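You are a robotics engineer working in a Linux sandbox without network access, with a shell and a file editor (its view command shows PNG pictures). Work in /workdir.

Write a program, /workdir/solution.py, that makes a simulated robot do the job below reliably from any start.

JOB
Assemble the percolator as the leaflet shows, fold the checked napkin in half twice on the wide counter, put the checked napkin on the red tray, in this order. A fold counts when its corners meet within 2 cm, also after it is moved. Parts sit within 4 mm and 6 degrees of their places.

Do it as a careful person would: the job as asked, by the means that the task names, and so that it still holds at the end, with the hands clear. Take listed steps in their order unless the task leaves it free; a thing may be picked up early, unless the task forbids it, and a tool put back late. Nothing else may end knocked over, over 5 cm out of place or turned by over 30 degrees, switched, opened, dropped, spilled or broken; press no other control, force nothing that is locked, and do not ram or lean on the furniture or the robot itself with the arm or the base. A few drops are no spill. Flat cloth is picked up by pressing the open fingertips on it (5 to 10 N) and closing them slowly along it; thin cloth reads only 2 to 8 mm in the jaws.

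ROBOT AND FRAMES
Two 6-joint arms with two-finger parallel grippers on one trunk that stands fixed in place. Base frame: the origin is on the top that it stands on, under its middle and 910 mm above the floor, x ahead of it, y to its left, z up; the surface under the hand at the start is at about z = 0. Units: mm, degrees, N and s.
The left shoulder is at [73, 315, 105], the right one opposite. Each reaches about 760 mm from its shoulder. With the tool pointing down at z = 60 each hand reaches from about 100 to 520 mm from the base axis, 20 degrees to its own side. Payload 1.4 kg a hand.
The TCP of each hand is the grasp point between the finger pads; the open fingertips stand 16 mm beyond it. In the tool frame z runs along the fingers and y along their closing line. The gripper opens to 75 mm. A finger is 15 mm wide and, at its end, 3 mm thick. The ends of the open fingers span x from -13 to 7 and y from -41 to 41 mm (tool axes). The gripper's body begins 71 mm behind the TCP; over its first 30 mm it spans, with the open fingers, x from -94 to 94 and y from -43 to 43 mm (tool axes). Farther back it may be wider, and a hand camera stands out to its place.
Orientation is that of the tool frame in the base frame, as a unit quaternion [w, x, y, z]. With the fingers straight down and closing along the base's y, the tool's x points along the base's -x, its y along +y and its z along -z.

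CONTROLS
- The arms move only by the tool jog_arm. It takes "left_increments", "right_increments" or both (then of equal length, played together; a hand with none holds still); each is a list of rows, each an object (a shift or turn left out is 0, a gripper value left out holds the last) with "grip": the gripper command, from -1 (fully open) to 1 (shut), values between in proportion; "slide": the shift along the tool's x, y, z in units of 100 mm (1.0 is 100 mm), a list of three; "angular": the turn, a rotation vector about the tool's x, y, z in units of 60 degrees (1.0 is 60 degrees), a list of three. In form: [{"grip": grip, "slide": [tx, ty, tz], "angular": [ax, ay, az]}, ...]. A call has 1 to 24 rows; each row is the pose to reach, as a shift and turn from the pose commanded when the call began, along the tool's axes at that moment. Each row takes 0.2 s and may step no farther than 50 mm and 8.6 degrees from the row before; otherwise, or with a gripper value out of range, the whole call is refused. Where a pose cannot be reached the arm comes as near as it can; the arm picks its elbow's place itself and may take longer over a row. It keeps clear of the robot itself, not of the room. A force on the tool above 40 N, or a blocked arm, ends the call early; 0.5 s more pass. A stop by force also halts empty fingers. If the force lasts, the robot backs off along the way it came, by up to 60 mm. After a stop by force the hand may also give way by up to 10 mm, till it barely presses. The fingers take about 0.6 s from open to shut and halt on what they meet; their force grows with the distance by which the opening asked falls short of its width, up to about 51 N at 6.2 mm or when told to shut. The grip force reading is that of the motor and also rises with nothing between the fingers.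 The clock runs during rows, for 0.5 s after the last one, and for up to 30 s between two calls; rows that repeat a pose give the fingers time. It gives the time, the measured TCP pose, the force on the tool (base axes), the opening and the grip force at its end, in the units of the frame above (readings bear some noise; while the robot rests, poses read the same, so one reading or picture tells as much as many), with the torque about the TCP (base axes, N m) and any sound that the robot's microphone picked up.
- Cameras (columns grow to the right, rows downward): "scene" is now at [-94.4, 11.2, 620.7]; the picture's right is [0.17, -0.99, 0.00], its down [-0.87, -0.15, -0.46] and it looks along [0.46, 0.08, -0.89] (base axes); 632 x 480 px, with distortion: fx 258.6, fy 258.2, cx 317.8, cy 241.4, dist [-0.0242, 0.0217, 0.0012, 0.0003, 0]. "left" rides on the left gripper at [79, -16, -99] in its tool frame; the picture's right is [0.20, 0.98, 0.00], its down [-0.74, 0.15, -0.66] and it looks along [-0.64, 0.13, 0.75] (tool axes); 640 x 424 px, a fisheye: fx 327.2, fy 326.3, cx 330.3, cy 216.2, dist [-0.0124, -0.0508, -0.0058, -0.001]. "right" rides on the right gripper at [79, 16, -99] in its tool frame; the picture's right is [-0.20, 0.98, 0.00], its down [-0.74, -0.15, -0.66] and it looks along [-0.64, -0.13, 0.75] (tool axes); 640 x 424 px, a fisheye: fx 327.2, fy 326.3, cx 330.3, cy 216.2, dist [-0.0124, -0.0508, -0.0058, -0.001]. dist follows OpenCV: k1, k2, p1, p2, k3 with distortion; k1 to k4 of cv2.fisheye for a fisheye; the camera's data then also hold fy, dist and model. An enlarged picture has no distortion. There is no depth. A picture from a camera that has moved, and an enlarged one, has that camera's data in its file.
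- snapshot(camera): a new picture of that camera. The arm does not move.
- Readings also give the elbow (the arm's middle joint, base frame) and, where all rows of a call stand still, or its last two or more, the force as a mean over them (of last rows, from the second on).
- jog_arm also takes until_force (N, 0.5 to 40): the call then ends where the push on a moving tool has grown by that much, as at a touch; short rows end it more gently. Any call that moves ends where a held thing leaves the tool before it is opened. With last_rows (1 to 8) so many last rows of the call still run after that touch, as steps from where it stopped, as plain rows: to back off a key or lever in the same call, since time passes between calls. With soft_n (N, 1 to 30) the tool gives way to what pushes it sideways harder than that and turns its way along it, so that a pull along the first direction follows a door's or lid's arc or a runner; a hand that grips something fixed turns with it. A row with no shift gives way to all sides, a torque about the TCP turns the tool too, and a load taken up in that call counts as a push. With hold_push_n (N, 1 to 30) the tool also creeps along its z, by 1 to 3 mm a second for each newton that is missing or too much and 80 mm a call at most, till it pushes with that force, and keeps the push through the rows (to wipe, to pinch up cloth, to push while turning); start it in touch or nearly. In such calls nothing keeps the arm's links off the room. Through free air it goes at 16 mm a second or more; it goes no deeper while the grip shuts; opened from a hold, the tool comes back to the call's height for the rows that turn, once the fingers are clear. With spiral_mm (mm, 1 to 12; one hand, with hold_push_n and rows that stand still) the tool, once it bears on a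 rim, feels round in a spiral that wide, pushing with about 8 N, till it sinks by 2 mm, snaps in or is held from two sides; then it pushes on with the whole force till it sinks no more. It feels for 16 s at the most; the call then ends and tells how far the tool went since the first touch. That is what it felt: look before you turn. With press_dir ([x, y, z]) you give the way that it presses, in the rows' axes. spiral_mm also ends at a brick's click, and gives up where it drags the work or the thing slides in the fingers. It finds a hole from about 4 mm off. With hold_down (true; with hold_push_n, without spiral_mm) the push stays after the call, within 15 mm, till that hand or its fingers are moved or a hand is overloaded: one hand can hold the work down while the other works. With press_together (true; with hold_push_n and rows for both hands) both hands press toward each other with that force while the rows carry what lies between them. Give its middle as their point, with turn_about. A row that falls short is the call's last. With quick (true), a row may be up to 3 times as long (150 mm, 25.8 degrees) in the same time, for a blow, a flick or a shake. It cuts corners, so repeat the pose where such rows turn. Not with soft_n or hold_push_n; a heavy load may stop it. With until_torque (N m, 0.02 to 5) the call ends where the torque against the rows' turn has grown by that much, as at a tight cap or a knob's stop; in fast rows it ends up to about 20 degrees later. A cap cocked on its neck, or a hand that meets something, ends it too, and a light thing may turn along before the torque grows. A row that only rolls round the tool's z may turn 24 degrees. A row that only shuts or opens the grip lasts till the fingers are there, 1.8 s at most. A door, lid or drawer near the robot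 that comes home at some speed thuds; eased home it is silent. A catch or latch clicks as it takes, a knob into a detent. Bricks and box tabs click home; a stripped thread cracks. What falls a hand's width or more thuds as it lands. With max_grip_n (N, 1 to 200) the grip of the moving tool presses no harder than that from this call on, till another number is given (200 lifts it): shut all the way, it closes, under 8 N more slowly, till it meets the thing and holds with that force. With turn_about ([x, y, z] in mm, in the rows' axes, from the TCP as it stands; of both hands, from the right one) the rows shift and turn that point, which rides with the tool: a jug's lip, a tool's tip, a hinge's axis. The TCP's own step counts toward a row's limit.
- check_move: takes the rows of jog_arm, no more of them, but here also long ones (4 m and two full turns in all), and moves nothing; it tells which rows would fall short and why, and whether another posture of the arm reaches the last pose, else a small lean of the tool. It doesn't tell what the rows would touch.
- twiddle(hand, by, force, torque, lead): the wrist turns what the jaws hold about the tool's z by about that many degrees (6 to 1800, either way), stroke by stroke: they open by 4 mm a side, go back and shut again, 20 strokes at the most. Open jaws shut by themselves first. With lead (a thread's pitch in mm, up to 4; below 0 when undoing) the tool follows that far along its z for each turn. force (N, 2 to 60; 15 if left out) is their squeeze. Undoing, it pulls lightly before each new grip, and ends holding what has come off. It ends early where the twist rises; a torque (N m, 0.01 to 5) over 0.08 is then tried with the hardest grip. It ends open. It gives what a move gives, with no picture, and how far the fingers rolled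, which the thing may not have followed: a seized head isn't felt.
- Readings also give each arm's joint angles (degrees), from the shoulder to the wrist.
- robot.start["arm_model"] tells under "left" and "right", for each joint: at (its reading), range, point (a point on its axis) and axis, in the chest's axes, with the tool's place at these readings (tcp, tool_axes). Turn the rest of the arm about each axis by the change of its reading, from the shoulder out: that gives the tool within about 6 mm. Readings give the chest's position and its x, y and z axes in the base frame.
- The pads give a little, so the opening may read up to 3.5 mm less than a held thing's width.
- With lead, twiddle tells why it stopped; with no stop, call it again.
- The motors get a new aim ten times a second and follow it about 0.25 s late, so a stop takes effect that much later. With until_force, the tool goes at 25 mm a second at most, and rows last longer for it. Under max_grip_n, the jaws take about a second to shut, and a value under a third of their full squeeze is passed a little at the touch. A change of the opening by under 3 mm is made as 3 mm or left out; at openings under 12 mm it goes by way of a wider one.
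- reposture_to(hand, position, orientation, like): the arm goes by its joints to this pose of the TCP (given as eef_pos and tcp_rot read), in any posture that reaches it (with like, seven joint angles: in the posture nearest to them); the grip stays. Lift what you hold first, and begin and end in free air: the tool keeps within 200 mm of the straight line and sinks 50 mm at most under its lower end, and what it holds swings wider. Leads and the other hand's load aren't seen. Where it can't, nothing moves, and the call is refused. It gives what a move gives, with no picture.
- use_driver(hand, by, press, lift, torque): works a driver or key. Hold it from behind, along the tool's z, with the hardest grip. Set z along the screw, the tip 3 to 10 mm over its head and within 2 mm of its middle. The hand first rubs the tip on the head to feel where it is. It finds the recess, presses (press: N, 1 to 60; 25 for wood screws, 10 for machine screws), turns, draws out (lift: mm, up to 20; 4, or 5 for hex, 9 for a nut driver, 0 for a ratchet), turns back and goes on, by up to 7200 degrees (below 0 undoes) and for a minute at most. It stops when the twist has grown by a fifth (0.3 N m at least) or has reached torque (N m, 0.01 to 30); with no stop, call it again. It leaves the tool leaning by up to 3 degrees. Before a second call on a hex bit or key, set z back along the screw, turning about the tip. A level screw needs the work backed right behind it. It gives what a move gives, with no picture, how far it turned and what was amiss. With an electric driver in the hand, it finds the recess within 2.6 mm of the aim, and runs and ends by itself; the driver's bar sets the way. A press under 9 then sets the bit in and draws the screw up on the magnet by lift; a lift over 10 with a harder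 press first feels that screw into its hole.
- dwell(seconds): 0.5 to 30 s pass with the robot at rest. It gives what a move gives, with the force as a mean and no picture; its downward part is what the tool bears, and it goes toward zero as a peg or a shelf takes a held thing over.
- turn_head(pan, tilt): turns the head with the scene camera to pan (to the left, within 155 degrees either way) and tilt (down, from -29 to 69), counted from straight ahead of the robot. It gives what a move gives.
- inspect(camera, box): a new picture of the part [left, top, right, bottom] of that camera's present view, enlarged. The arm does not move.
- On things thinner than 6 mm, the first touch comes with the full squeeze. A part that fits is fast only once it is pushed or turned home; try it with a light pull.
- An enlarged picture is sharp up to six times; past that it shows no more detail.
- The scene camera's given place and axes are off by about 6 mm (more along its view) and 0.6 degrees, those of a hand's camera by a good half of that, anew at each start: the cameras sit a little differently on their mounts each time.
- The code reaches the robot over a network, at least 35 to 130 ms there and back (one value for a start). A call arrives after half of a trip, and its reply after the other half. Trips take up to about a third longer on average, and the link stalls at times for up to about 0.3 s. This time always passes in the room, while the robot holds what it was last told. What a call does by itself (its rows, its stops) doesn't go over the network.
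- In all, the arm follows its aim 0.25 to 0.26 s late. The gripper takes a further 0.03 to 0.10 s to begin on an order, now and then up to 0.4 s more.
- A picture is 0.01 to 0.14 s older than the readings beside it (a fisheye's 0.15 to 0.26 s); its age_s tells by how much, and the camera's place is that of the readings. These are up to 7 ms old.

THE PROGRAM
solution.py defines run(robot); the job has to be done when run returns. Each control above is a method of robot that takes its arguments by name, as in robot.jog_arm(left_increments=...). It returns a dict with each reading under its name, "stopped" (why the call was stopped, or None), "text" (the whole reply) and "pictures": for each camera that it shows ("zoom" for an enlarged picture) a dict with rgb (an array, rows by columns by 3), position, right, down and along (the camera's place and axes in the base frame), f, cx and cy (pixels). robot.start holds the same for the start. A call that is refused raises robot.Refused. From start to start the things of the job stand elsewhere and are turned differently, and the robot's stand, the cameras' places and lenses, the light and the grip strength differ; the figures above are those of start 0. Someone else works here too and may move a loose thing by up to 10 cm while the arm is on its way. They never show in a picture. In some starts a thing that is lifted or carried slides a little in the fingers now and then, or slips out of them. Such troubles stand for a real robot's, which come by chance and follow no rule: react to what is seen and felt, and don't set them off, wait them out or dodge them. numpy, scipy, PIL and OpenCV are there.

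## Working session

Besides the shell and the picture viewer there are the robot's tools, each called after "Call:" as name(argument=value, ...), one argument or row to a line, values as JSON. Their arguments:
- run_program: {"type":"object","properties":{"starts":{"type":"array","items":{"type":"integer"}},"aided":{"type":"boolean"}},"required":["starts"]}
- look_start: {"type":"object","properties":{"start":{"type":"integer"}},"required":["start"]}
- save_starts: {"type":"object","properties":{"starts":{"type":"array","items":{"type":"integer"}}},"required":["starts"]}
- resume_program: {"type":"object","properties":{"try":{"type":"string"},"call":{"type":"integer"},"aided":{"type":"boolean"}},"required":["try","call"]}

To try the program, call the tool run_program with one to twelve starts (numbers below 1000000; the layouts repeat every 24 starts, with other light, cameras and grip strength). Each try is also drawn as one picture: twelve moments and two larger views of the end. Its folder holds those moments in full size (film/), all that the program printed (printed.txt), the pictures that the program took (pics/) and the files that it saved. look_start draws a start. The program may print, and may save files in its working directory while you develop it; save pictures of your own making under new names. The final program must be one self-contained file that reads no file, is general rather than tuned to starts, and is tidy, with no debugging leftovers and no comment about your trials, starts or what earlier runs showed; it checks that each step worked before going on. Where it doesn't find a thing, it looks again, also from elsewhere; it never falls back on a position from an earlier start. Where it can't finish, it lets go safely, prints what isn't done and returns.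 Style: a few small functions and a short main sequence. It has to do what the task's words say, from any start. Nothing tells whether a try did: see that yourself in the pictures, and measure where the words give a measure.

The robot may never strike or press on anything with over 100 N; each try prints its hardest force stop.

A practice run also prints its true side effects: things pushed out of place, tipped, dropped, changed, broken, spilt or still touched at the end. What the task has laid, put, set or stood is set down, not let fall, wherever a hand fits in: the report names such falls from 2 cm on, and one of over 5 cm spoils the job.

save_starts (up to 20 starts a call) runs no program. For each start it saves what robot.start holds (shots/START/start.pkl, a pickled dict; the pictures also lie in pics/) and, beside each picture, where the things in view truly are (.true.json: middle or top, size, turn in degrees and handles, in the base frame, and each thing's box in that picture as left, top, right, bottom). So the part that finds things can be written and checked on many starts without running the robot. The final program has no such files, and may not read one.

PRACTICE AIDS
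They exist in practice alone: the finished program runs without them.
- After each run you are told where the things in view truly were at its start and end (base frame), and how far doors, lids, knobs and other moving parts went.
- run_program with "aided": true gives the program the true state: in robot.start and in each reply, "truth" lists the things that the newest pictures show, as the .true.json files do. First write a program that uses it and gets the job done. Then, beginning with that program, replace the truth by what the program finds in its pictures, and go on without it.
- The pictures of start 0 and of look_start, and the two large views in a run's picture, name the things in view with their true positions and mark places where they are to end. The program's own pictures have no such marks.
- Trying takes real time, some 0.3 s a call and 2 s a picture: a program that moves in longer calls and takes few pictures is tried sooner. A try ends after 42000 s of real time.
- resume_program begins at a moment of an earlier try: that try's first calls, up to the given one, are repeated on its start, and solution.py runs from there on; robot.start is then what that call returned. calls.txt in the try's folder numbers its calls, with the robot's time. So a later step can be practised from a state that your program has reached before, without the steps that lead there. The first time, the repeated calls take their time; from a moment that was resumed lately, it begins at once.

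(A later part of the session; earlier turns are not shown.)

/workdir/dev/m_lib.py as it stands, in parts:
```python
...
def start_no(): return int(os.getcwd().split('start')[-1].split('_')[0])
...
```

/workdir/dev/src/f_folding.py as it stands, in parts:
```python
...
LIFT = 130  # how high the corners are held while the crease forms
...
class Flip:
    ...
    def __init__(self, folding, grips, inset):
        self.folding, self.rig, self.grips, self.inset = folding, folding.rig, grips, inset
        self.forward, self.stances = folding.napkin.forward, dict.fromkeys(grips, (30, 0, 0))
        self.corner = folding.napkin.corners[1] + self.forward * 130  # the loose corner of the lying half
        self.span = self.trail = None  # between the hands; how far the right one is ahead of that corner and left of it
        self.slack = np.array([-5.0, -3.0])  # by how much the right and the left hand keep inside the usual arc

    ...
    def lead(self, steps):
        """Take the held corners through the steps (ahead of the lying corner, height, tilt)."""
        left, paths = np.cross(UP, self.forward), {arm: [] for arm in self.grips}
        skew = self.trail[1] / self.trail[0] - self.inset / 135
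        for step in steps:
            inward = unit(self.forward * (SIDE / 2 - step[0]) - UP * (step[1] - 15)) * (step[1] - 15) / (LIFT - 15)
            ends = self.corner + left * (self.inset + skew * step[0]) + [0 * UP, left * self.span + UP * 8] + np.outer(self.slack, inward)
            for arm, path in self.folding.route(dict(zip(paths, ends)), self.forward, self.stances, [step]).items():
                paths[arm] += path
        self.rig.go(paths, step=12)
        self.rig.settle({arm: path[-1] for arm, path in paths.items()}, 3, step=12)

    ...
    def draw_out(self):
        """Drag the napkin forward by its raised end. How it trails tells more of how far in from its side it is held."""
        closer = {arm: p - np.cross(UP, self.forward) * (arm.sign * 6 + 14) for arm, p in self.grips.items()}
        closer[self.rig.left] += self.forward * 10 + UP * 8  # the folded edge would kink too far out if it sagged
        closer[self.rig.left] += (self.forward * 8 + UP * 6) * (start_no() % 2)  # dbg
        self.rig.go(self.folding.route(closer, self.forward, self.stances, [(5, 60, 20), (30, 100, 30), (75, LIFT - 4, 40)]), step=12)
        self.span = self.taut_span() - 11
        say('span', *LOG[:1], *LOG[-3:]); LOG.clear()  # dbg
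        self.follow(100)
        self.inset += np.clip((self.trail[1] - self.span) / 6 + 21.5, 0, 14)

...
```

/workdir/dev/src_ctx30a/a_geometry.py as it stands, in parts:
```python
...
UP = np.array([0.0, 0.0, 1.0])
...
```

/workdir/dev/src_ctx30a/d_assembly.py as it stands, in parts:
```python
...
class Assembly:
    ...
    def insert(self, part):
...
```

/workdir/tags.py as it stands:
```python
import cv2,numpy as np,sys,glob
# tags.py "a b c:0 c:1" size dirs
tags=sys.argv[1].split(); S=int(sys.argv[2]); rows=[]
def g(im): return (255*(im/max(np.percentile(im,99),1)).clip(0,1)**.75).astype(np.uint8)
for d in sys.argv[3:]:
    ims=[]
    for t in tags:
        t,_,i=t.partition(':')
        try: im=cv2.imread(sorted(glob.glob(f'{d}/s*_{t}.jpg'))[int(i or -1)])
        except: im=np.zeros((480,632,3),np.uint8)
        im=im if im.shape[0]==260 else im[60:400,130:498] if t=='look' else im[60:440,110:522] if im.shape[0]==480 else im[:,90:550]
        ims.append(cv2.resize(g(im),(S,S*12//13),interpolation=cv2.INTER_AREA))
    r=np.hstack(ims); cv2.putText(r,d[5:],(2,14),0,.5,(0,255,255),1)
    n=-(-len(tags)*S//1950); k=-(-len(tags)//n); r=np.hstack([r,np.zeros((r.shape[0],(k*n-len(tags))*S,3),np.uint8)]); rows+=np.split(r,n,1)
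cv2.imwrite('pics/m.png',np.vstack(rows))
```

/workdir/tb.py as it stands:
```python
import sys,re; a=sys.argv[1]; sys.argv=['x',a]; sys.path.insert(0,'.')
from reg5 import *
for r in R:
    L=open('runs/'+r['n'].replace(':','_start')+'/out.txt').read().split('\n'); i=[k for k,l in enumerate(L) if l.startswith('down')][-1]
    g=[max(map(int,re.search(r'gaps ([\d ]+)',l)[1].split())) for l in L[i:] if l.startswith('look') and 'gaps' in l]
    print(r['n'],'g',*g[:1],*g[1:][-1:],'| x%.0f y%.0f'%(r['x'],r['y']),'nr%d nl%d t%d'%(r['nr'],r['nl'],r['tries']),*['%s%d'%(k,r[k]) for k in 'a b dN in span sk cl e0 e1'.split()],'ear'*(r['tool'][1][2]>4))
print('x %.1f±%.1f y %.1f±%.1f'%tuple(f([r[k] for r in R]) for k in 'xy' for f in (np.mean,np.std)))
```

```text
truly, at the start (base frame, mm): percolator middle [397.0, 113.0, 58.0], turned 34.0 degrees; pump stem middle [277.0, 458.0, 56.0], turned 101.0 degrees; coil spring middle [344.0, 405.0, 12.0], turned 101.0 degrees; coffee strainer middle [295.0, 333.0, 22.0], turned 101.0 degrees; spreader disc middle [425.0, 357.0, 10.0], turned 101.0 degrees; percolator lid middle [393.0, 478.0, 24.0], turned 101.0 degrees; checked napkin middle [400.0, -146.0, 0.0], its own corners [[220.0, 28.0, 1.0], [229.0, -316.0, 1.0], [571.0, -312.0, 1.0], [562.0, 31.0, 1.0]], 100% lying open; wide counter top [400.0, 70.0, 0.0], turned -90.0 degrees; red tray top [347.0, 410.0, 4.0], turned 101.0 degrees; red tray middle [347.0, 410.0, 6.0], turned 101.0 degrees; microwave door middle [481.0, -493.0, 144.0], turned to 0.0 degrees (shut 0.0, open 100.0); microwave time dial middle [236.0, -468.0, 149.0], turned to 0.0 degrees (shut 0.0, open 330.0); microwave stop button middle [258.0, -477.0, 47.0], slid to -0.0 (shut 0.0, open 2.0);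 microwave start button middle [214.0, -477.0, 47.0], slid to -0.0 (shut 0.0, open 2.0); orange t-shirt middle [195.0, 794.0, 2.0], its own corners (two of the hem, then the upper outer ends) [[362.0, 1025.0, 2.0], [29.0, 1025.0, 2.0], [-57.0, 679.0, 3.0], [447.0, 679.0, 3.0]], the middle of its top edge [195.0, 591.0, 2.0], 100% lying open; microwave turntable middle [472.0, -663.0, 49.0], turned to 0.0 degrees (shut 0.0, open 90.0)
truly, at the end (base frame, mm): percolator middle [397.0, 113.0, 58.0], turned 34.0 degrees; pump stem middle [277.0, 458.0, 56.0], turned 101.0 degrees; coil spring middle [344.0, 405.0, 12.0], turned 101.0 degrees; coffee strainer middle [295.0, 333.0, 22.0], turned 101.0 degrees; spreader disc middle [425.0, 357.0, 10.0], turned 101.0 degrees; percolator lid middle [393.0, 478.0, 24.0], turned 101.0 degrees; checked napkin middle [371.0, -169.0, 4.0], its own corners [[297.0, -249.0, 3.0], [292.0, -248.0, 1.0], [287.0, -241.0, 1.0], [287.0, -252.0, 1.0]], 27% lying open; wide counter top [400.0, 70.0, 0.0], turned -90.0 degrees; red tray top [347.0, 410.0, 4.0], turned 101.0 degrees; microwave time dial middle [236.0, -468.0, 149.0], turned to 0.0 degrees (shut 0.0, open 330.0); microwave door middle [481.0, -493.0, 144.0], turned to 0.0 degrees (shut 0.0, open 100.0); microwave stop button middle [258.0, -477.0, 47.0], slid to -0.0 (shut 0.0, open 2.0); microwave start button middle [214.0, -477.0, 47.0], slid to -0.0 (shut 0.0, open 2.0); glass dish middle [425.0, -678.0, 296.0], turned 180.0 degrees; red tray middle [347.0, 410.0, 6.0], turned 101.0 degrees; percolator leaflet middle [627.0, 272.0, 133.0], turned -90.0 degrees
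truly, parts that move: microwave door turns from 0 (shut) to 100 (open) degrees: 0 at the start, 0 to 0 on the way, 0 at the end; microwave time dial turns from 0 (shut) to 330 (open) degrees: 0 at the start, 0 to 0 on the way, 0 at the end; microwave stop button slides from 0 (shut) to 2 (open) mm: -0 at the start, -0 to -0 on the way, -0 at the end; microwave start button slides from 0 (shut) to 2 (open) mm: -0 at the start, -0 to -0 on the way, -0 at the end; microwave turntable turns from 0 (shut) to 90 (open) degrees: 0 at the start, 0 to 0 on the way, 0 at the end; toaster cancel button slides from 0 (shut) to 2 (open) mm: -0 at the start, -0 to -0 on the way, -0 at the end; toaster browning dial turns from 0 (shut) to 250 (open) degrees: 100 at the start, 100 to 100 on the way, 100 at the end

start 199: the program ran to its end; ended at 366 s after 272 calls; force stops 0; side effects: none; picture: runs/184_start199/film.png
truly, at the start (base frame, mm): percolator middle [326.0, 106.0, 58.0], turned -173.0 degrees; pump stem middle [414.0, 278.0, 56.0], turned -81.0 degrees; coil spring middle [348.0, 333.0, 12.0], turned -81.0 degrees; coffee strainer middle [400.0, 404.0, 22.0], turned -81.0 degrees; spreader disc middle [270.0, 384.0, 10.0], turned -81.0 degrees; percolator lid middle [297.0, 262.0, 24.0], turned -81.0 degrees; checked napkin middle [375.0, -177.0, 0.0], its own corners [[173.0, -30.0, 1.0], [229.0, -368.0, 1.0], [568.0, -318.0, 1.0], [511.0, 20.0, 1.0]], 100% lying open; wide counter top [400.0, 70.0, 0.0], turned -90.0 degrees; red tray top [345.0, 328.0, 4.0], turned -81.0 degrees; red tray middle [345.0, 328.0, 6.0], turned -81.0 degrees; microwave door middle [481.0, -493.0, 144.0], turned to 0.0 degrees (shut 0.0, open 100.0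); microwave time dial middle [236.0, -468.0, 149.0], turned to 0.0 degrees (shut 0.0, open 330.0); microwave stop button middle [258.0, -477.0, 47.0], slid to -0.0 (shut 0.0, open 2.0); percolator leaflet middle [659.0, 262.0, 133.0], turned -88.0 degrees; microwave start button middle [214.0, -477.0, 47.0], slid to -0.0 (shut 0.0, open 2.0); microwave turntable middle [472.0, -663.0, 49.0], turned to 0.0 degrees (shut 0.0, open 90.0)
truly, at the end (base frame, mm): percolator middle [326.0, 106.0, 58.0], turned -173.0 degrees; pump stem middle [414.0, 278.0, 56.0], turned -81.0 degrees; coil spring middle [348.0, 333.0, 12.0], turned -81.0 degrees; coffee strainer middle [400.0, 404.0, 22.0], turned -81.0 degrees; spreader disc middle [270.0, 384.0, 10.0], turned -81.0 degrees; percolator lid middle [297.0, 262.0, 24.0], turned -81.0 degrees; checked napkin middle [349.0, -178.0, 4.0], its own corners [[268.0, -242.0, 3.0], [250.0, -233.0, 1.0], [247.0, -229.0, 1.0], [265.0, -232.0, 13.0]], 27% lying open; wide counter top [400.0, 70.0, 0.0], turned -90.0 degrees; red tray top [345.0, 328.0, 4.0], turned -81.0 degrees; microwave time dial middle [236.0, -468.0, 149.0], turned to 0.0 degrees (shut 0.0, open 330.0); microwave door middle [481.0, -493.0, 144.0], turned to -0.0 degrees (shut 0.0, open 100.0); red tray middle [345.0, 328.0, 6.0], turned -81.0 degrees; microwave stop button middle [258.0, -477.0, 47.0], slid to -0.0 (shut 0.0, open 2.0); microwave start button middle [214.0, -477.0, 47.0], slid to -0.0 (shut 0.0, open 2.0); glass dish middle [425.0, -678.0, 296.0], turned 180.0 degrees; percolator leaflet middle [659.0, 262.0, 133.0], turned -88.0 degrees
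truly, parts that move: microwave door turns from 0 (shut) to 100 (open) degrees: 0 at the start, 0 to 0 on the way, -0 at the end; microwave time dial turns from 0 (shut) to 330 (open) degrees: 0 at the start, 0 to 0 on the way, 0 at the end; microwave stop button slides from 0 (shut) to 2 (open) mm: -0 at the start, -0 to -0 on the way, -0 at the end; microwave start button slides from 0 (shut) to 2 (open) mm: -0 at the start, -0 to -0 on the way, -0 at the end; microwave turntable turns from 0 (shut) to 90 (open) degrees: 0 at the start, 0 to 0 on the way, 0 at the end; toaster cancel button slides from 0 (shut) to 2 (open) mm: -0 at the start, -0 to -0 on the way, -0 at the end; toaster browning dial turns from 0 (shut) to 250 (open) degrees: 100 at the start, 100 to 100 on the way, 100 at the end

start 200: the program ran to its end; ended at 305 s after 229 calls; force stops 0; side effects: none; picture: runs/184_start200/film.png
truly, at the start (base frame, mm): percolator middle [333.0, 38.0, 58.0], turned 175.0 degrees; pump stem middle [242.0, 242.0, 56.0], turned 173.0 degrees; coil spring middle [312.0, 290.0, 12.0], turned 173.0 degrees; coffee strainer middle [366.0, 221.0, 22.0], turned 173.0 degrees; spreader disc middle [382.0, 352.0, 10.0], turned 173.0 degrees; percolator lid middle [258.0, 359.0, 24.0], turned 173.0 degrees; checked napkin middle [330.0, -194.0, 0.0], its own corners [[121.0, -56.0, 1.0], [193.0, -391.0, 1.0], [529.0, -326.0, 1.0], [457.0, 9.0, 1.0]], 100% lying open; wide counter top [350.0, 20.0, 0.0], turned -90.0 degrees; red tray top [309.0, 294.0, 4.0], turned 173.0 degrees; red tray middle [309.0, 294.0, 6.0], turned 173.0 degrees; microwave door middle [431.0, -543.0, 144.0], turned to 0.0 degrees (shut 0.0, open 100.0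); microwave stop button middle [208.0, -527.0, 47.0], slid to -0.0 (shut 0.0, open 2.0); microwave time dial middle [186.0, -518.0, 149.0], turned to 0.0 degrees (shut 0.0, open 330.0); percolator leaflet middle [671.0, 124.0, 133.0], turned -88.0 degrees; microwave start button middle [164.0, -527.0, 47.0], slid to -0.0 (shut 0.0, open 2.0); splint basket middle [580.0, 630.0, 43.0], turned -180.0 degrees
truly, at the end (base frame, mm): percolator middle [333.0, 38.0, 58.0], turned 175.0 degrees; pump stem middle [242.0, 242.0, 56.0], turned 173.0 degrees; coil spring middle [312.0, 290.0, 12.0], turned 173.0 degrees; coffee strainer middle [366.0, 221.0, 22.0], turned 173.0 degrees; spreader disc middle [382.0, 352.0, 10.0], turned 173.0 degrees; percolator lid middle [258.0, 359.0, 24.0], turned 173.0 degrees; checked napkin middle [345.0, -225.0, 5.0], its own corners [[288.0, -321.0, 14.0], [298.0, -315.0, 1.0], [290.0, -315.0, 1.0], [287.0, -312.0, 11.0]], 27% lying open; red tray top [309.0, 294.0, 4.0], turned 173.0 degrees; microwave time dial middle [186.0, -518.0, 149.0], turned to 0.0 degrees (shut 0.0, open 330.0); microwave door middle [431.0, -543.0, 144.0], turned to 0.0 degrees (shut 0.0, open 100.0); red tray middle [309.0, 294.0, 6.0], turned 173.0 degrees; microwave stop button middle [208.0, -527.0, 47.0], slid to -0.0 (shut 0.0, open 2.0); microwave start button middle [164.0, -527.0, 47.0], slid to -0.0 (shut 0.0, open 2.0); glass dish middle [375.0, -728.0, 296.0], turned 180.0 degrees
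truly, parts that move: microwave door turns from 0 (shut) to 100 (open) degrees: 0 at the start, 0 to 0 on the way, 0 at the end; microwave stop button slides from 0 (shut) to 2 (open) mm: -0 at the start, -0 to -0 on the way, -0 at the end; microwave time dial turns from 0 (shut) to 330 (open) degrees: 0 at the start, 0 to 0 on the way, 0 at the end; microwave start button slides from 0 (shut) to 2 (open) mm: -0 at the start, -0 to -0 on the way, -0 at the end; toaster cancel button slides from 0 (shut) to 2 (open) mm: -0 at the start, -0 to -0 on the way, -0 at the end; microwave turntable turns from 0 (shut) to 90 (open) degrees: 0 at the start, 0 to 0 on the way, 0 at the end; toaster browning dial turns from 0 (shut) to 250 (open) degrees: 100 at the start, 100 to 100 on the way, 100 at the end; back bar stool seat turns from -90 (shut) to 90 (open) degrees: 0 at the start, 0 to 0 on the way, 0 at the end

start 201: the program ran to its end; ended at 320 s after 240 calls; force stops 0; side effects: none; picture: runs/184_start201/film.png
truly, at the start (base frame, mm): percolator middle [412.0, 113.0, 58.0], turned 174.0 degrees; pump stem middle [229.0, 399.0, 56.0], turned 104.0 degrees; coil spring middle [299.0, 351.0, 12.0], turned 104.0 degrees; coffee strainer middle [253.0, 276.0, 22.0], turned 104.0 degrees; spreader disc middle [381.0, 307.0, 10.0], turned 104.0 degrees; percolator lid middle [344.0, 426.0, 24.0], turned 104.0 degrees; checked napkin middle [390.0, -178.0, 0.0], its own corners [[193.0, -23.0, 1.0], [237.0, -364.0, 1.0], [577.0, -326.0, 1.0], [533.0, 14.0, 1.0]], 100% lying open; wide counter top [400.0, 70.0, 0.0], turned -90.0 degrees; red tray top [301.0, 355.0, 4.0], turned 104.0 degrees; microwave door middle [481.0, -493.0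, 144.0], turned to 0.0 degrees (shut 0.0, open 100.0); red tray middle [301.0, 355.0, 6.0], turned 104.0 degrees; microwave time dial middle [236.0, -468.0, 149.0], turned to 0.0 degrees (shut 0.0, open 330.0); microwave stop button middle [258.0, -477.0, 47.0], slid to -0.0 (shut 0.0, open 2.0); microwave start button middle [214.0, -477.0, 47.0], slid to -0.0 (shut 0.0, open 2.0); orange t-shirt middle [195.0, 794.0, 2.0], its own corners (two of the hem, then the upper outer ends) [[362.0, 1025.0, 2.0], [29.0, 1025.0, 2.0], [-57.0, 679.0, 3.0], [447.0, 679.0, 3.0]], the middle of its top edge [195.0, 591.0, 2.0], 100% lying open; microwave turntable middle [472.0, -663.0, 49.0], turned to 0.0 degrees (shut 0.0, open 90.0)
truly, at the end (base frame, mm): percolator middle [412.0, 113.0, 58.0], turned 174.0 degrees; pump stem middle [229.0, 399.0, 56.0], turned 104.0 degrees; coil spring middle [299.0, 351.0, 12.0], turned 104.0 degrees; coffee strainer middle [253.0, 276.0, 22.0], turned 104.0 degrees; spreader disc middle [381.0, 307.0, 10.0], turned 104.0 degrees; percolator lid middle [344.0, 426.0, 24.0], turned 104.0 degrees; checked napkin middle [366.0, -142.0, 4.0], its own corners [[311.0, -236.0, 4.0], [315.0, -234.0, 1.0], [306.0, -231.0, 1.0], [311.0, -239.0, 10.0]], 27% lying open; wide counter top [400.0, 70.0, 0.0], turned -90.0 degrees; red tray top [301.0, 355.0, 4.0], turned 104.0 degrees; microwave time dial middle [236.0, -468.0, 149.0], turned to 0.0 degrees (shut 0.0, open 330.0); microwave door middle [481.0, -493.0, 144.0], turned to 0.0 degrees (shut 0.0, open 100.0); red tray middle [301.0, 355.0, 6.0], turned 104.0 degrees; microwave stop button middle [258.0, -477.0, 47.0], slid to -0.0 (shut 0.0, open 2.0); microwave start button middle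 [214.0, -477.0, 47.0], slid to -0.0 (shut 0.0, open 2.0); glass dish middle [425.0, -678.0, 296.0], turned 180.0 degrees
truly, parts that move: microwave door turns from 0 (shut) to 100 (open) degrees: 0 at the start, 0 to 0 on the way, 0 at the end; microwave time dial turns from 0 (shut) to 330 (open) degrees: 0 at the start, 0 to 0 on the way, 0 at the end; microwave stop button slides from 0 (shut) to 2 (open) mm: -0 at the start, -0 to -0 on the way, -0 at the end; microwave start button slides from 0 (shut) to 2 (open) mm: -0 at the start, -0 to -0 on the way, -0 at the end; microwave turntable turns from 0 (shut) to 90 (open) degrees: 0 at the start, 0 to 0 on the way, 0 at the end; toaster cancel button slides from 0 (shut) to 2 (open) mm: -0 at the start, -0 to -0 on the way, -0 at the end; toaster browning dial turns from 0 (shut) to 250 (open) degrees: 100 at the start, 100 to 100 on the way, 100 at the end; toaster lever slides from 0 (shut) to 76 (open) mm: -0 at the start, -0 to -0 on the way, -0 at the end

start 202: the program ran to its end; ended at 303 s after 236 calls; force stops 0; side effects: none; picture: runs/184_start202/film.png
truly, at the start (base frame, mm): percolator middle [355.0, 202.0, 58.0], turned 6.0 degrees; pump stem middle [195.0, 376.0, 56.0], turned 176.0 degrees; coil spring middle [263.0, 428.0, 12.0], turned 176.0 degrees; coffee strainer middle [320.0, 362.0, 22.0], turned 176.0 degrees; spreader disc middle [329.0, 494.0, 10.0], turned 176.0 degrees; percolator lid middle [205.0, 494.0, 24.0], turned 176.0 degrees; checked napkin middle [373.0, -142.0, 0.0], its own corners [[209.0, 47.0, 1.0], [188.0, -295.0, 1.0], [529.0, -323.0, 1.0], [550.0, 19.0, 1.0]], 100% lying open; wide counter top [400.0, 120.0, 0.0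], turned -90.0 degrees; red tray top [259.0, 432.0, 4.0], turned 176.0 degrees; microwave door middle [481.0, -443.0, 144.0], turned to 0.0 degrees (shut 0.0, open 100.0); microwave stop button middle [258.0, -427.0, 47.0], slid to -0.0 (shut 0.0, open 2.0); red tray middle [259.0, 432.0, 6.0], turned 176.0 degrees; microwave start button middle [214.0, -427.0, 47.0], slid to -0.0 (shut 0.0, open 2.0); orange t-shirt middle [195.0, 844.0, 2.0], its own corners (two of the hem, then the upper outer ends) [[362.0, 1075.0, 2.0], [29.0, 1075.0, 2.0], [-57.0, 729.0, 3.0], [447.0, 729.0, 3.0]], the middle of its top edge [195.0, 641.0, 2.0], 100% lying open; microwave turntable middle [472.0, -614.0, 49.0], turned to 0.0 degrees (shut 0.0, open 90.0); toaster cancel button middle [-10.0, -445.0, 38.0], slid to -0.0 (shut 0.0, open 2.0)
truly, at the end (base frame, mm): percolator middle [355.0, 202.0, 58.0], turned 6.0 degrees; pump stem middle [195.0, 376.0, 56.0], turned 176.0 degrees; coil spring middle [263.0, 428.0, 12.0], turned 176.0 degrees; coffee strainer middle [320.0, 362.0, 22.0], turned 176.0 degrees; spreader disc middle [329.0, 494.0, 10.0], turned 176.0 degrees; percolator lid middle [205.0, 494.0, 24.0], turned 176.0 degrees; checked napkin middle [374.0, -132.0, 4.0], its own corners [[300.0, -206.0, 4.0], [296.0, -210.0, 1.0], [286.0, -206.0, 2.0], [301.0, -206.0, 12.0]], 27% lying open; wide counter top [400.0, 120.0, 0.0], turned -90.0 degrees; red tray top [259.0, 432.0, 4.0], turned 176.0 degrees; microwave time dial middle [236.0, -418.0, 149.0], turned to 0.0 degrees (shut 0.0, open 330.0); microwave door middle [481.0, -443.0, 144.0], turned to 0.0 degrees (shut 0.0, open 100.0); glass dish middle [425.0, -628.0, 296.0], turned 180.0 degrees; microwave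 stop button middle [258.0, -427.0, 47.0], slid to -0.0 (shut 0.0, open 2.0); microwave start button middle [214.0, -427.0, 47.0], slid to -0.0 (shut 0.0, open 2.0); percolator leaflet middle [606.0, 335.0, 133.0], turned -104.0 degrees; red tray middle [259.0, 432.0, 6.0], turned 176.0 degrees
truly, parts that move: microwave door turns from 0 (shut) to 100 (open) degrees: 0 at the start, 0 to 0 on the way, 0 at the end; microwave stop button slides from 0 (shut) to 2 (open) mm: -0 at the start, -0 to -0 on the way, -0 at the end; microwave start button slides from 0 (shut) to 2 (open) mm: -0 at the start, -0 to -0 on the way, -0 at the end; microwave turntable turns from 0 (shut) to 90 (open) degrees: 0 at the start, 0 to 0 on the way, 0 at the end; toaster cancel button slides from 0 (shut) to 2 (open) mm: -0 at the start, -0 to -0 on the way, -0 at the end; microwave time dial turns from 0 (shut) to 330 (open) degrees: 0 at the start, 0 to 0 on the way, 0 at the end; toaster browning dial turns from 0 (shut) to 250 (open) degrees: 100 at the start, 100 to 100 on the way, 100 at the end; toaster lever slides from 0 (shut) to 76 (open) mm: -0 at the start, -0 to -0 on the way, -0 at the end

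start 203: the program ran to its end; ended at 327 s after 246 calls; force stops 0; side effects: none; picture: runs/184_start203/film.png
truly, at the start (base frame, mm): percolator middle [404.0, 77.0, 58.0], turned 5.0 degrees; pump stem middle [363.0, 315.0, 56.0], turned -113.0 degrees; coil spring middle [336.0, 396.0, 12.0], turned -113.0 degrees; coffee strainer middle [417.0, 429.0, 22.0], turned -113.0 degrees; spreader disc middle [295.0, 480.0, 10.0], turned -113.0 degrees; percolator lid middle [254.0, 362.0, 24.0], turned -113.0 degrees; checked napkin middle [370.0, -179.0, 0.0], its own corners [[169.0, -30.0, 1.0], [223.0, -369.0, 1.0], [562.0, -322.0, 1.0], [508.0, 17.0, 1.0]], 100% lying open; wide counter top [400.0, 70.0, 0.0], turned -90.0 degrees; red tray top [330.0, 393.0, 4.0], turned -113.0 degrees; red tray middle [330.0, 393.0, 6.0], turned -113.0 degrees; microwave door middle [481.0, -493.0, 144.0], turned to 0.0 degrees (shut 0.0, open 100.0); microwave time dial middle [236.0, -468.0, 149.0], turned to 0.0 degrees (shut 0.0, open 330.0); microwave stop button middle [258.0, -477.0, 47.0], slid to -0.0 (shut 0.0, open 2.0); microwave start button middle [214.0, -477.0, 47.0], slid to -0.0 (shut 0.0, open 2.0); percolator leaflet middle [710.0, 234.0, 133.0], turned -89.0 degrees; microwave turntable middle [472.0, -663.0, 49.0], turned to 0.0 degrees (shut 0.0, open 90.0)
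truly, at the end (base frame, mm): percolator middle [404.0, 77.0, 58.0], turned 5.0 degrees; pump stem middle [363.0, 315.0, 56.0], turned -113.0 degrees; coil spring middle [336.0, 396.0, 12.0], turned -113.0 degrees; coffee strainer middle [417.0, 429.0, 22.0], turned -113.0 degrees; spreader disc middle [295.0, 480.0, 10.0], turned -113.0 degrees; percolator lid middle [254.0, 362.0, 24.0], turned -113.0 degrees; checked napkin middle [389.0, -147.0, 5.0], its own corners [[314.0, -223.0, 4.0], [313.0, -224.0, 1.0], [307.0, -221.0, 1.0], [304.0, -223.0, 2.0]], 26% lying open; wide counter top [400.0, 70.0, 0.0], turned -90.0 degrees; red tray top [330.0, 393.0, 4.0], turned -113.0 degrees; microwave time dial middle [236.0, -468.0, 149.0], turned to 0.0 degrees (shut 0.0, open 330.0); microwave door middle [481.0, -493.0, 144.0], turned to 0.0 degrees (shut 0.0, open 100.0); microwave stop button middle [258.0, -477.0, 47.0], slid to -0.0 (shut 0.0, open 2.0); red tray middle [330.0, 393.0, 6.0], turned -113.0 degrees; microwave start button middle [214.0, -477.0, 47.0], slid to -0.0 (shut 0.0, open 2.0); glass dish middle [425.0, -678.0, 296.0], turned 180.0 degrees
truly, parts that move: microwave door turns from 0 (shut) to 100 (open) degrees: 0 at the start, 0 to 0 on the way, 0 at the end; microwave time dial turns from 0 (shut) to 330 (open) degrees: 0 at the start, 0 to 0 on the way, 0 at the end; microwave stop button slides from 0 (shut) to 2 (open) mm: -0 at the start, -0 to -0 on the way, -0 at the end; microwave start button slides from 0 (shut) to 2 (open) mm: -0 at the start, -0 to -0 on the way, -0 at the end; microwave turntable turns from 0 (shut) to 90 (open) degrees: 0 at the start, 0 to 0 on the way, 0 at the end; toaster cancel button slides from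 0 (shut) to 2 (open) mm: -0 at the start, -0 to -0 on the way, -0 at the end; toaster browning dial turns from 0 (shut) to 250 (open) degrees: 100 at the start, 100 to 100 on the way, 100 at the end
```

```bash
cd /workdir; python3 tb.py 184; grep -h "^lay" runs/184_start*/out.txt; tail -12 runs/184_start195/out.txt | cut -c1-200; python3 tags.py "z" 230 runs/184_start*; cp pics/m.png pics/m1.png; python3 tags.py "a b c C L:0 L:1" 230 runs/184_start195 runs/184_start196; python3 -c "
import cv2,numpy as np
a=cv2.imread('pics/m1.png'); b=cv2.imread('pics/m.png'); print(a.shape,b.shape)
h=a.shape[0]//12; a=np.vstack([np.hstack([a[h*i:h*i+h] for i in r]) for r in (range(6),range(6,12))]); b=cv2.resize(b,(a.shape[1],b.shape[0]*a.shape[1]//b.shape[1])); cv2.imwrite('pics/m.png',np.vstack([a,b]))"
```

```text
184:192 g 14 | x0 y2 nr1 nl2 t1 a22 b7 dN-1 in4 span135 sk10 cl54 e02 e12 ear
184:193 g 17 | x-6 y-0 nr1 nl1 t1 a26 b-1 dN-5 in8 span129 sk1 cl54 e00 e10 ear
184:194 g 15 | x-3 y-6 nr1 nl1 t1 a28 b5 dN-7 in4 span133 sk10 cl56 e06 e14 
184:195 g 84 | x-36 y7 nr1 nl2 t1 a22 b4 dN-5 in4 span118 sk-17 cl57 e08 e18 ear
184:196 g 15 | x8 y6 nr1 nl1 t1 a19 b11 dN-1 in9 span130 sk-3 cl55 e0-5 e1-5 ear
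184:197 g 14 | x-2 y1 nr1 nl2 t1 a23 b6 dN-2 in7 span133 sk-3 cl54 e02 e1-7 ear
184:198 g 13 | x-2 y-6 nr1 nl2 t1 a24 b10 dN-7 in7 span125 sk10 cl57 e02 e1-2 
184:199 g 25 | x-18 y-3 nr1 nl1 t4 a34 b7 dN-12 in7 span142 sk12 cl56 e024 e124 ear
184:200 g 17 | x6 y-2 nr1 nl1 t1 a19 b8 dN0 in6 span124 sk14 cl56 e0-4 e1-19 ear
184:201 g 13 | x0 y-4 nr1 nl1 t1 a20 b6 dN0 in5 span132 sk-5 cl56 e01 e1-11 ear
184:202 g 18 | x-10 y3 nr1 nl2 t1 a27 b9 dN-7 in9 span137 sk7 cl52 e07 e17 ear
184:203 g 10 | x1 y-0 nr1 nl1 t1 a18 b9 dN0 in6 span122 sk4 cl55 e0-2 e1-12 
x -5.0±11.5 y -0.3±4.0
lay -5@284:228,10 -4@286:157,3 -4@285:22,7=2,2
lay -9@295:222,1 -8@296:158,-4 -3@291:26,-1=0,0
lay -2@281:235,10 -1@283:158,2 -1@276:28,5=6,4
lay -14@298:220,-17 -13@297:161,-21 -13@292:22,4=8,8
lay +3@288:219,-3 +4@288:158,-8 +4@287:19,11=-5,-5
lay -3@299:216,-3 -3@300:158,-6 -3@298:23,6=2,-7
lay -1@289:219,10 -0@291:157,1 -0@284:24,10=2,-2
lay +1@279:229,12 -1@276:161,10 -1@265:31,6=-1,5 -5@270:228,26 -5@271:157,15 -5@258:34,8=1,7 -7@265:221,27 -7@265:156,17 -7@253:34,7=24,24
lay -1@282:228,14 +5@288:152,-7 +5@288:19,8=-4,-19
lay +0@299:215,-5 +1@299:157,-7 +1@299:20,6=1,-11
lay +0@292:218,7 +0@293:158,4 +0@286:27,9=7,7
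lay -6@302:207,4 -7@301:160,1 -7@301:18,9=-2,-12
cal l [-5. 2. 6. -1. 1. 1.] 0.49 0.99
touch left 3.35
scrape l [5,8,(-33,3,7),(-52,26,-2)] 0.00 34
touch left 0.44
scrape l [6,5,(-34,5,5),(-48,18,-3)] 2.60 28
held [[37,17,36],[35,20,30],[338,-1,0],[348,7,0]] [37 21 23] [ 44 130 20] # 183
span 106 116 117+0.6 118+1.7
lay -14@298:220,-17 -13@297:161,-21 -13@292:22,4=8,8
down [[91,72,18],[161,96,18],[168,83,0],[176,92,0]] [160 92 14] # 204
p [-81,0,12] [-13,8,18] [-10,-7] N [0,0]
p [-83,0,11] [1,7,9] [-10,-7] N [0,0]
look [391. -76.] -4 [174. 170.] gaps 74 84 84 12 20 11 [[59,-12],[-14,-4],[-23,4],[-22,11]] z 31 # 213
(2544, 230, 3) (424, 1380, 3)
```

View /workdir/pics/m.png

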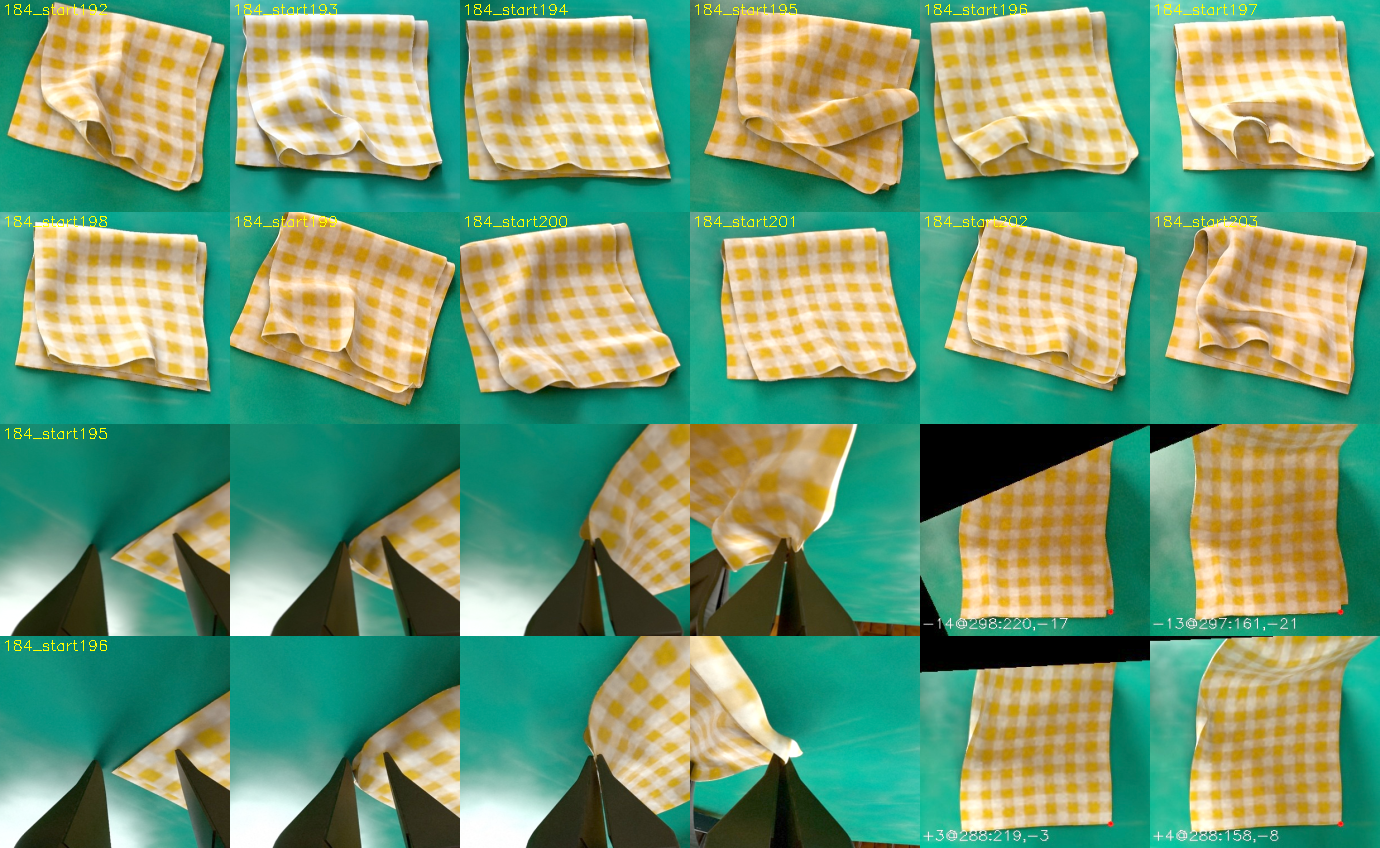

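```bash
cd /workdir; for n in 176 177 180 184; do for d in runs/${n}_start*; do echo "${d: -3} $(grep '^scrape r' $d/out.txt | cut -c10- | tr '\n' ' ') $(grep '^look.*gaps' $d/out.txt | awk 'NF<17' | tail -1 | grep -o '\[\[.*\]\]')"; done; done
```

```text
168 [6,-1,(-20,10,-1),(-27,23,-1)] 1.90 52 in10 [[-6,-2,5],[0,-2,14]]  [[-10,1],[-11,-3]]
169 [6,-3,(-22,11,-1),(-23,21,-2)] 2.20 55 in5 [[-8,-1,7],[-4,0,-4]]  [[-8,1],[-9,6]]
170 [7,-2,(-19,10,-1),(-22,21,-2)] 2.20 56 in6 [[-10,-3,10],[-9,-4,12]]  [[-3,3],[-6,4]]
171 [6,-3,(-25,13,-2),(-26,23,-2)] 2.50 56 in6 [[-9,-3,5],[-6,-3,13]]  [[-10,8],[-11,1]]
172 [6,-4,(-24,15,-4),(-27,27,-4)] 1.80 17 in-4 [[-6,-45,56],[-13,4,-2]] [5,-4,(-24,15,-3),(-31,27,-3)] 3.00 48 in10 [[-2,4,7],[-3,4,5]]  [[-9,7],[-9,4]]
173 [7,-5,(-23,12,-3),(-23,22,-3)] 2.20 56 in6 [[-7,-2,5],[-3,-2,-4]]  [[-10,6],[-11,4]]
174 [6,-2,(-20,11,-2),(-26,22,-2)] 2.90 56 in8 [[-10,-3,7],[-6,-3,10]]  [[-8,7],[-9,3]]
175 [6,-3,(-23,13,-1),(-27,23,0)] 2.80 54 in4 [[-10,0,8],[-6,-1,13]]  [[-6,6],[-8,2]]
176 [8,-2,(-17,11,-1),(-17,22,-1)] 2.20 56 in7 [[-8,-3,9],[-8,-2,-4]]  [[-7,8],[-9,7]]
177 [5,-2,(-20,10,-3),(-24,22,-4)] 3.10 55 in4 [[-6,-3,6],[-5,-4,13]]  [[-9,7],[-10,0]]
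178 [5,-3,(-23,10,-2),(-29,23,-3)] 1.90 53 in8 [[2,-3,4],[5,-3,-3]]  [[-9,4],[-10,-2]]
179 [6,-3,(-23,11,-3),(-22,21,-3)] 2.20 55 in6 [[-6,-3,5],[-2,-3,-4]]  [[-8,8],[-9,4]]
180 [6,-4,(-20,11,-2),(-22,21,-3)] 2.10 55 in6 [[-8,-2,6],[-11,-2,-4]]  [[-4,3],[-7,7]]
181 [6,-2,(-21,11,0),(-22,22,0)] 2.40 55 in11 [[-2,-1,4],[3,0,-2]]  [[-12,9],[-13,-3]]
182 [7,-2,(-18,11,-1),(-18,22,-2)] 2.20 53 in6 [[-8,-3,9],[-6,-3,11]]  [[-7,6],[-9,4]]
183 [7,-2,(-16,10,-1),(-15,20,-2)] 2.30 55 in9 [[-6,-4,7],[-5,-3,16]]  [[-7,1],[-9,2]]
184 [8,-1,(-19,11,0),(-16,21,-1)] 2.10 53 in6 [[-5,-4,8],[-7,-3,-3]]  [[-5,4],[-6,5]]
185 [5,-4,(-24,11,-3),(-29,23,-3)] 1.70 53 in5 [[-8,-3,4],[-5,-2,-4]]  [[-9,6],[-10,3]]
186 [7,-3,(-21,11,-2),(-17,20,-2)] 2.30 56 in7 [[-10,0,8],[-4,0,-4]]  [[-6,6],[-9,5]]
187 [6,-3,(-18,9,-2),(-30,23,-2)] 2.00 56 in6 [[-5,-3,5],[-8,-2,-5]]  [[-7,9],[-9,6]]
188 [5,-3,(-20,10,-3),(-30,23,-2)] 2.10 58 in6 [[-9,-2,6],[-11,-2,-1]]  [[-7,4],[-8,4]]
189 [7,-2,(-20,8,0),(-16,17,-1)] 2.20 55 in10 [[-7,-4,9],[0,-4,-4]]  [[-7,3],[-9,3]]
190 [5,-4,(-20,11,-4),(-28,24,-4)] 3.40 54 in5 [[-9,-3,6],[-6,-5,10]]  [[-7,7],[-8,2]]
191 [5,-3,(-22,11,-1),(-27,21,-1)] 1.70 55 in4 [[-6,-3,6],[-7,-2,-3]]  [[-6,3],[-7,6]]
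264 [6,-2,(-19,12,-1),(-22,23,-1)] 2.10 55 in10 [[-3,-3,4],[2,-2,-4]]  [[-7,2],[-9,-3]]
265 [8,-1,(-20,12,1),(-19,22,1)] 2.10 59 in6 [[-3,-1,5],[-5,0,-2]]  [[-4,0],[-4,3]]
266 [7,-2,(-21,9,-2),(-24,20,-2)] 1.80 6 in-4 [[-10,-58,55],[-12,-5,18]] [6,-1,(-21,11,0),(-26,21,0)] 2.20 7 in-4 [[2,-56,54],[-8,-5,12]] [7,-1,(-20,11,0),(-23,21,0)] 2.50 50 in14 [[9,-5,18],[-8,-4,10]]  [[-5,7],[-6,8]]
267 [5,-4,(-24,12,-4),(-28,24,-4)] 1.90 54 in6 [[-5,-2,3],[2,-2,-5]]  [[-10,8],[-12,2]]
268 [6,-3,(-23,13,-3),(-29,26,-2)] 2.30 54 in7 [[-6,3,1],[-7,3,12]]  [[-8,6],[-9,4]]
269 [7,-3,(-21,12,-2),(-26,23,-3)] 2.80 56 in3 [[-8,-1,7],[-6,-2,13]]  [[-8,6],[-11,1]]
270 [7,-1,(-19,9,0),(-27,23,0)] 2.00 55 in6 [[0,-3,4],[-8,-3,16]]  [[-7,5],[-8,4]]
271 [6,-2,(-22,12,-1),(-25,23,-1)] 1.80 51 in6 [[-8,-3,7],[-7,-3,15]]  [[-8,4],[-9,2]]
272 [5,-3,(-24,11,-3),(-26,22,-4)] 1.60 54 in5 [[-8,-3,5],[-11,-4,-5]]  [[-6,2],[-7,6]]
273 [5,-3,(-19,9,-4),(-28,24,-5)] 2.60 51 in2 [[-10,-3,6],[-10,-4,12]]  [[-8,8],[-10,5]]
274 [5,-3,(-22,11,-3),(-25,23,-3)] 2.00 55 in7 [[-5,-3,3],[1,-2,-4]]  [[-7,7],[-10,1]]
275 [6,-2,(-22,11,-2),(-31,22,-2)] 2.90 54 in3 [[-7,-3,6],[-7,-4,12]]  [[-8,8],[-9,2]]
192 [5,-2,(-17,9,-1),(-22,21,-1)] 2.00 54 in4 [[-8,-3,7],[-10,-4,13]]  [[-7,2],[-9,4]]
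193 [8,-2,(-21,11,0),(-25,21,-1)] 2.20 54 in8 [[-5,-3,8],[-3,-2,16]]  [[-8,5],[-9,0]]
194 [5,-4,(-22,16,-3),(-20,26,-3)] 1.60 56 in4 [[-6,-4,5],[-11,-4,-4]]  [[-4,1],[-6,5]]
195 [5,-4,(-20,10,-3),(-26,22,-3)] 3.10 57 in4 [[-11,-2,5],[-10,-3,11]]  [[-9,10],[-11,3]]
196 [6,-4,(-22,12,-3),(-32,26,-2)] 2.30 55 in9 [[-14,2,6],[-8,1,12]]  [[-4,-1],[-6,0]]
197 [5,-3,(-22,11,-2),(-25,22,-2)] 2.20 54 in7 [[-8,-2,7],[-2,-2,13]]  [[-9,10],[-12,0]]
198 [6,-2,(-20,12,-1),(-19,23,-1)] 2.20 57 in7 [[-1,-3,3],[3,-2,-5]]  [[-7,8],[-9,2]]
199 [5,-3,(-25,13,-2),(-28,23,-1)] 2.30 56 in7 [[-5,-3,2],[-8,-3,14]]  [[-6,4],[-6,2]]
200 [7,-1,(-20,9,0),(-18,20,-1)] 2.00 56 in6 [[-2,-3,4],[-8,-3,15]]  [[-6,2],[-7,5]]
201 [6,-2,(-20,11,-1),(-24,22,-2)] 2.90 56 in5 [[-4,-2,6],[-2,-3,13]]  [[-9,6],[-10,1]]
202 [6,-3,(-19,10,-3),(-28,24,-3)] 2.60 52 in9 [[-9,-3,6],[-5,-4,14]]  [[-9,4],[-10,0]]
203 [4,-4,(-21,9,-4),(-29,22,-4)] 1.50 55 in6 [[-7,-3,1],[-10,-3,-1]]  [[-7,3],[-8,3]]
```

```bash
cd /workdir && tail -28 runs/180_start271/out.txt | cut -c1-170; python3 - <<'E'
import sys; sys.path.insert(0,'dev'); from ed import sub
sub('f_folding.py','np.array([-5.0, -3.0])','np.array([-6.0, -2.0])',
'''self.forward * 10 + UP * 8  # the folded edge would kink too far out if it sagged
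        closer[self.rig.left] += (self.forward * 8 + UP * 6) * (start_no() % 2)  # dbg
''','''self.forward * 10 + UP * 12  # the folded edge would kink too far out if it sagged
''','* (step[1] - 15) / (LIFT - 15)','* min((step[1] - 15) / 50, 1)','/ 6 + 21.5, 0, 14)','/ 6 + 24, 2, 15)')
E
```

```text
p [-14,-4,7] [-23,3,3] [-7,-5] N [0,1]
look [ 366. -161.] -7 [171. 166.] gaps 11 16 12 9 18 23 [[3,-3],[-4,-3],[-11,1],[11,5]] z 29 # 411
look [ 366. -161.] -7 [171. 164.] gaps 11 16 12 9 18 23 [[3,-3],[-4,-3],[-11,1],[11,5]] z 29 # 414
look [ 366. -161.] -7 [172. 165.] gaps 11 16 12 9 18 23 [[3,-3],[-4,-3],[-11,1],[11,5]] z 29 # 417
lane [ 366. -161. -7.] [372. -80. 1.] 48.15
approach right [ 365.6 -161.4] 300 0 40.55
touch right 2.55
slid [ 7. 81. 8.] 6
look [374. -81.] 1 [173. 164.] gaps 14 19 12 9 17 23 [[4,-4],[-3,-2],[-11,1],[11,5]] z 26 # 445
lane [374. -81. 1.] [472. 50. 78.] 25.44
approach left [374. -81.] 315 2 25.31
touch left -0.18
slid [ 98. 124. 77.] 13
look [479. 47.] -12 [168. 172.] gaps 9 17 14 9 17 23 [[6,3],[2,-3],[-1,-11],[-6,11]] z 22 # 485
lane [479. 47. 78.] [490. 130. 126.] 24.62
approach left [478.8 46.8] 285 2 23.67
touch left -1.55
slid [ 6. 82. 47.] 12
look [484. 131.] 27 [182. 160.] gaps 26 31 27 8 3 5 [[11,11],[-2,0],[-5,-8],[-4,-3]] z 29 # 520
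approach left [381.7 161. ] 341.74 1 -12.15
TROUBLE run there is no room for the hand
look [484. 131.] 27 [181. 161.] gaps 26 31 27 8 3 5 [[11,11],[-2,0],[-5,-8],[-4,-3]] z 29 # 521
look [484. 131.] 27 [180. 162.] gaps 26 31 27 8 3 5 [[11,11],[-2,0],[-5,-8],[-4,-3]] z 29 # 524
approach left [383.5 162. ] 341.93 1 5.05
touch left -3.53
squeezed 2.10
look [349. 325.] -30 [175. 163.] gaps 16 24 13 9 9 14 [[8,10],[-3,-1],[-9,-7],[4,-2]] z 31 # 546
tidy -10.08
```

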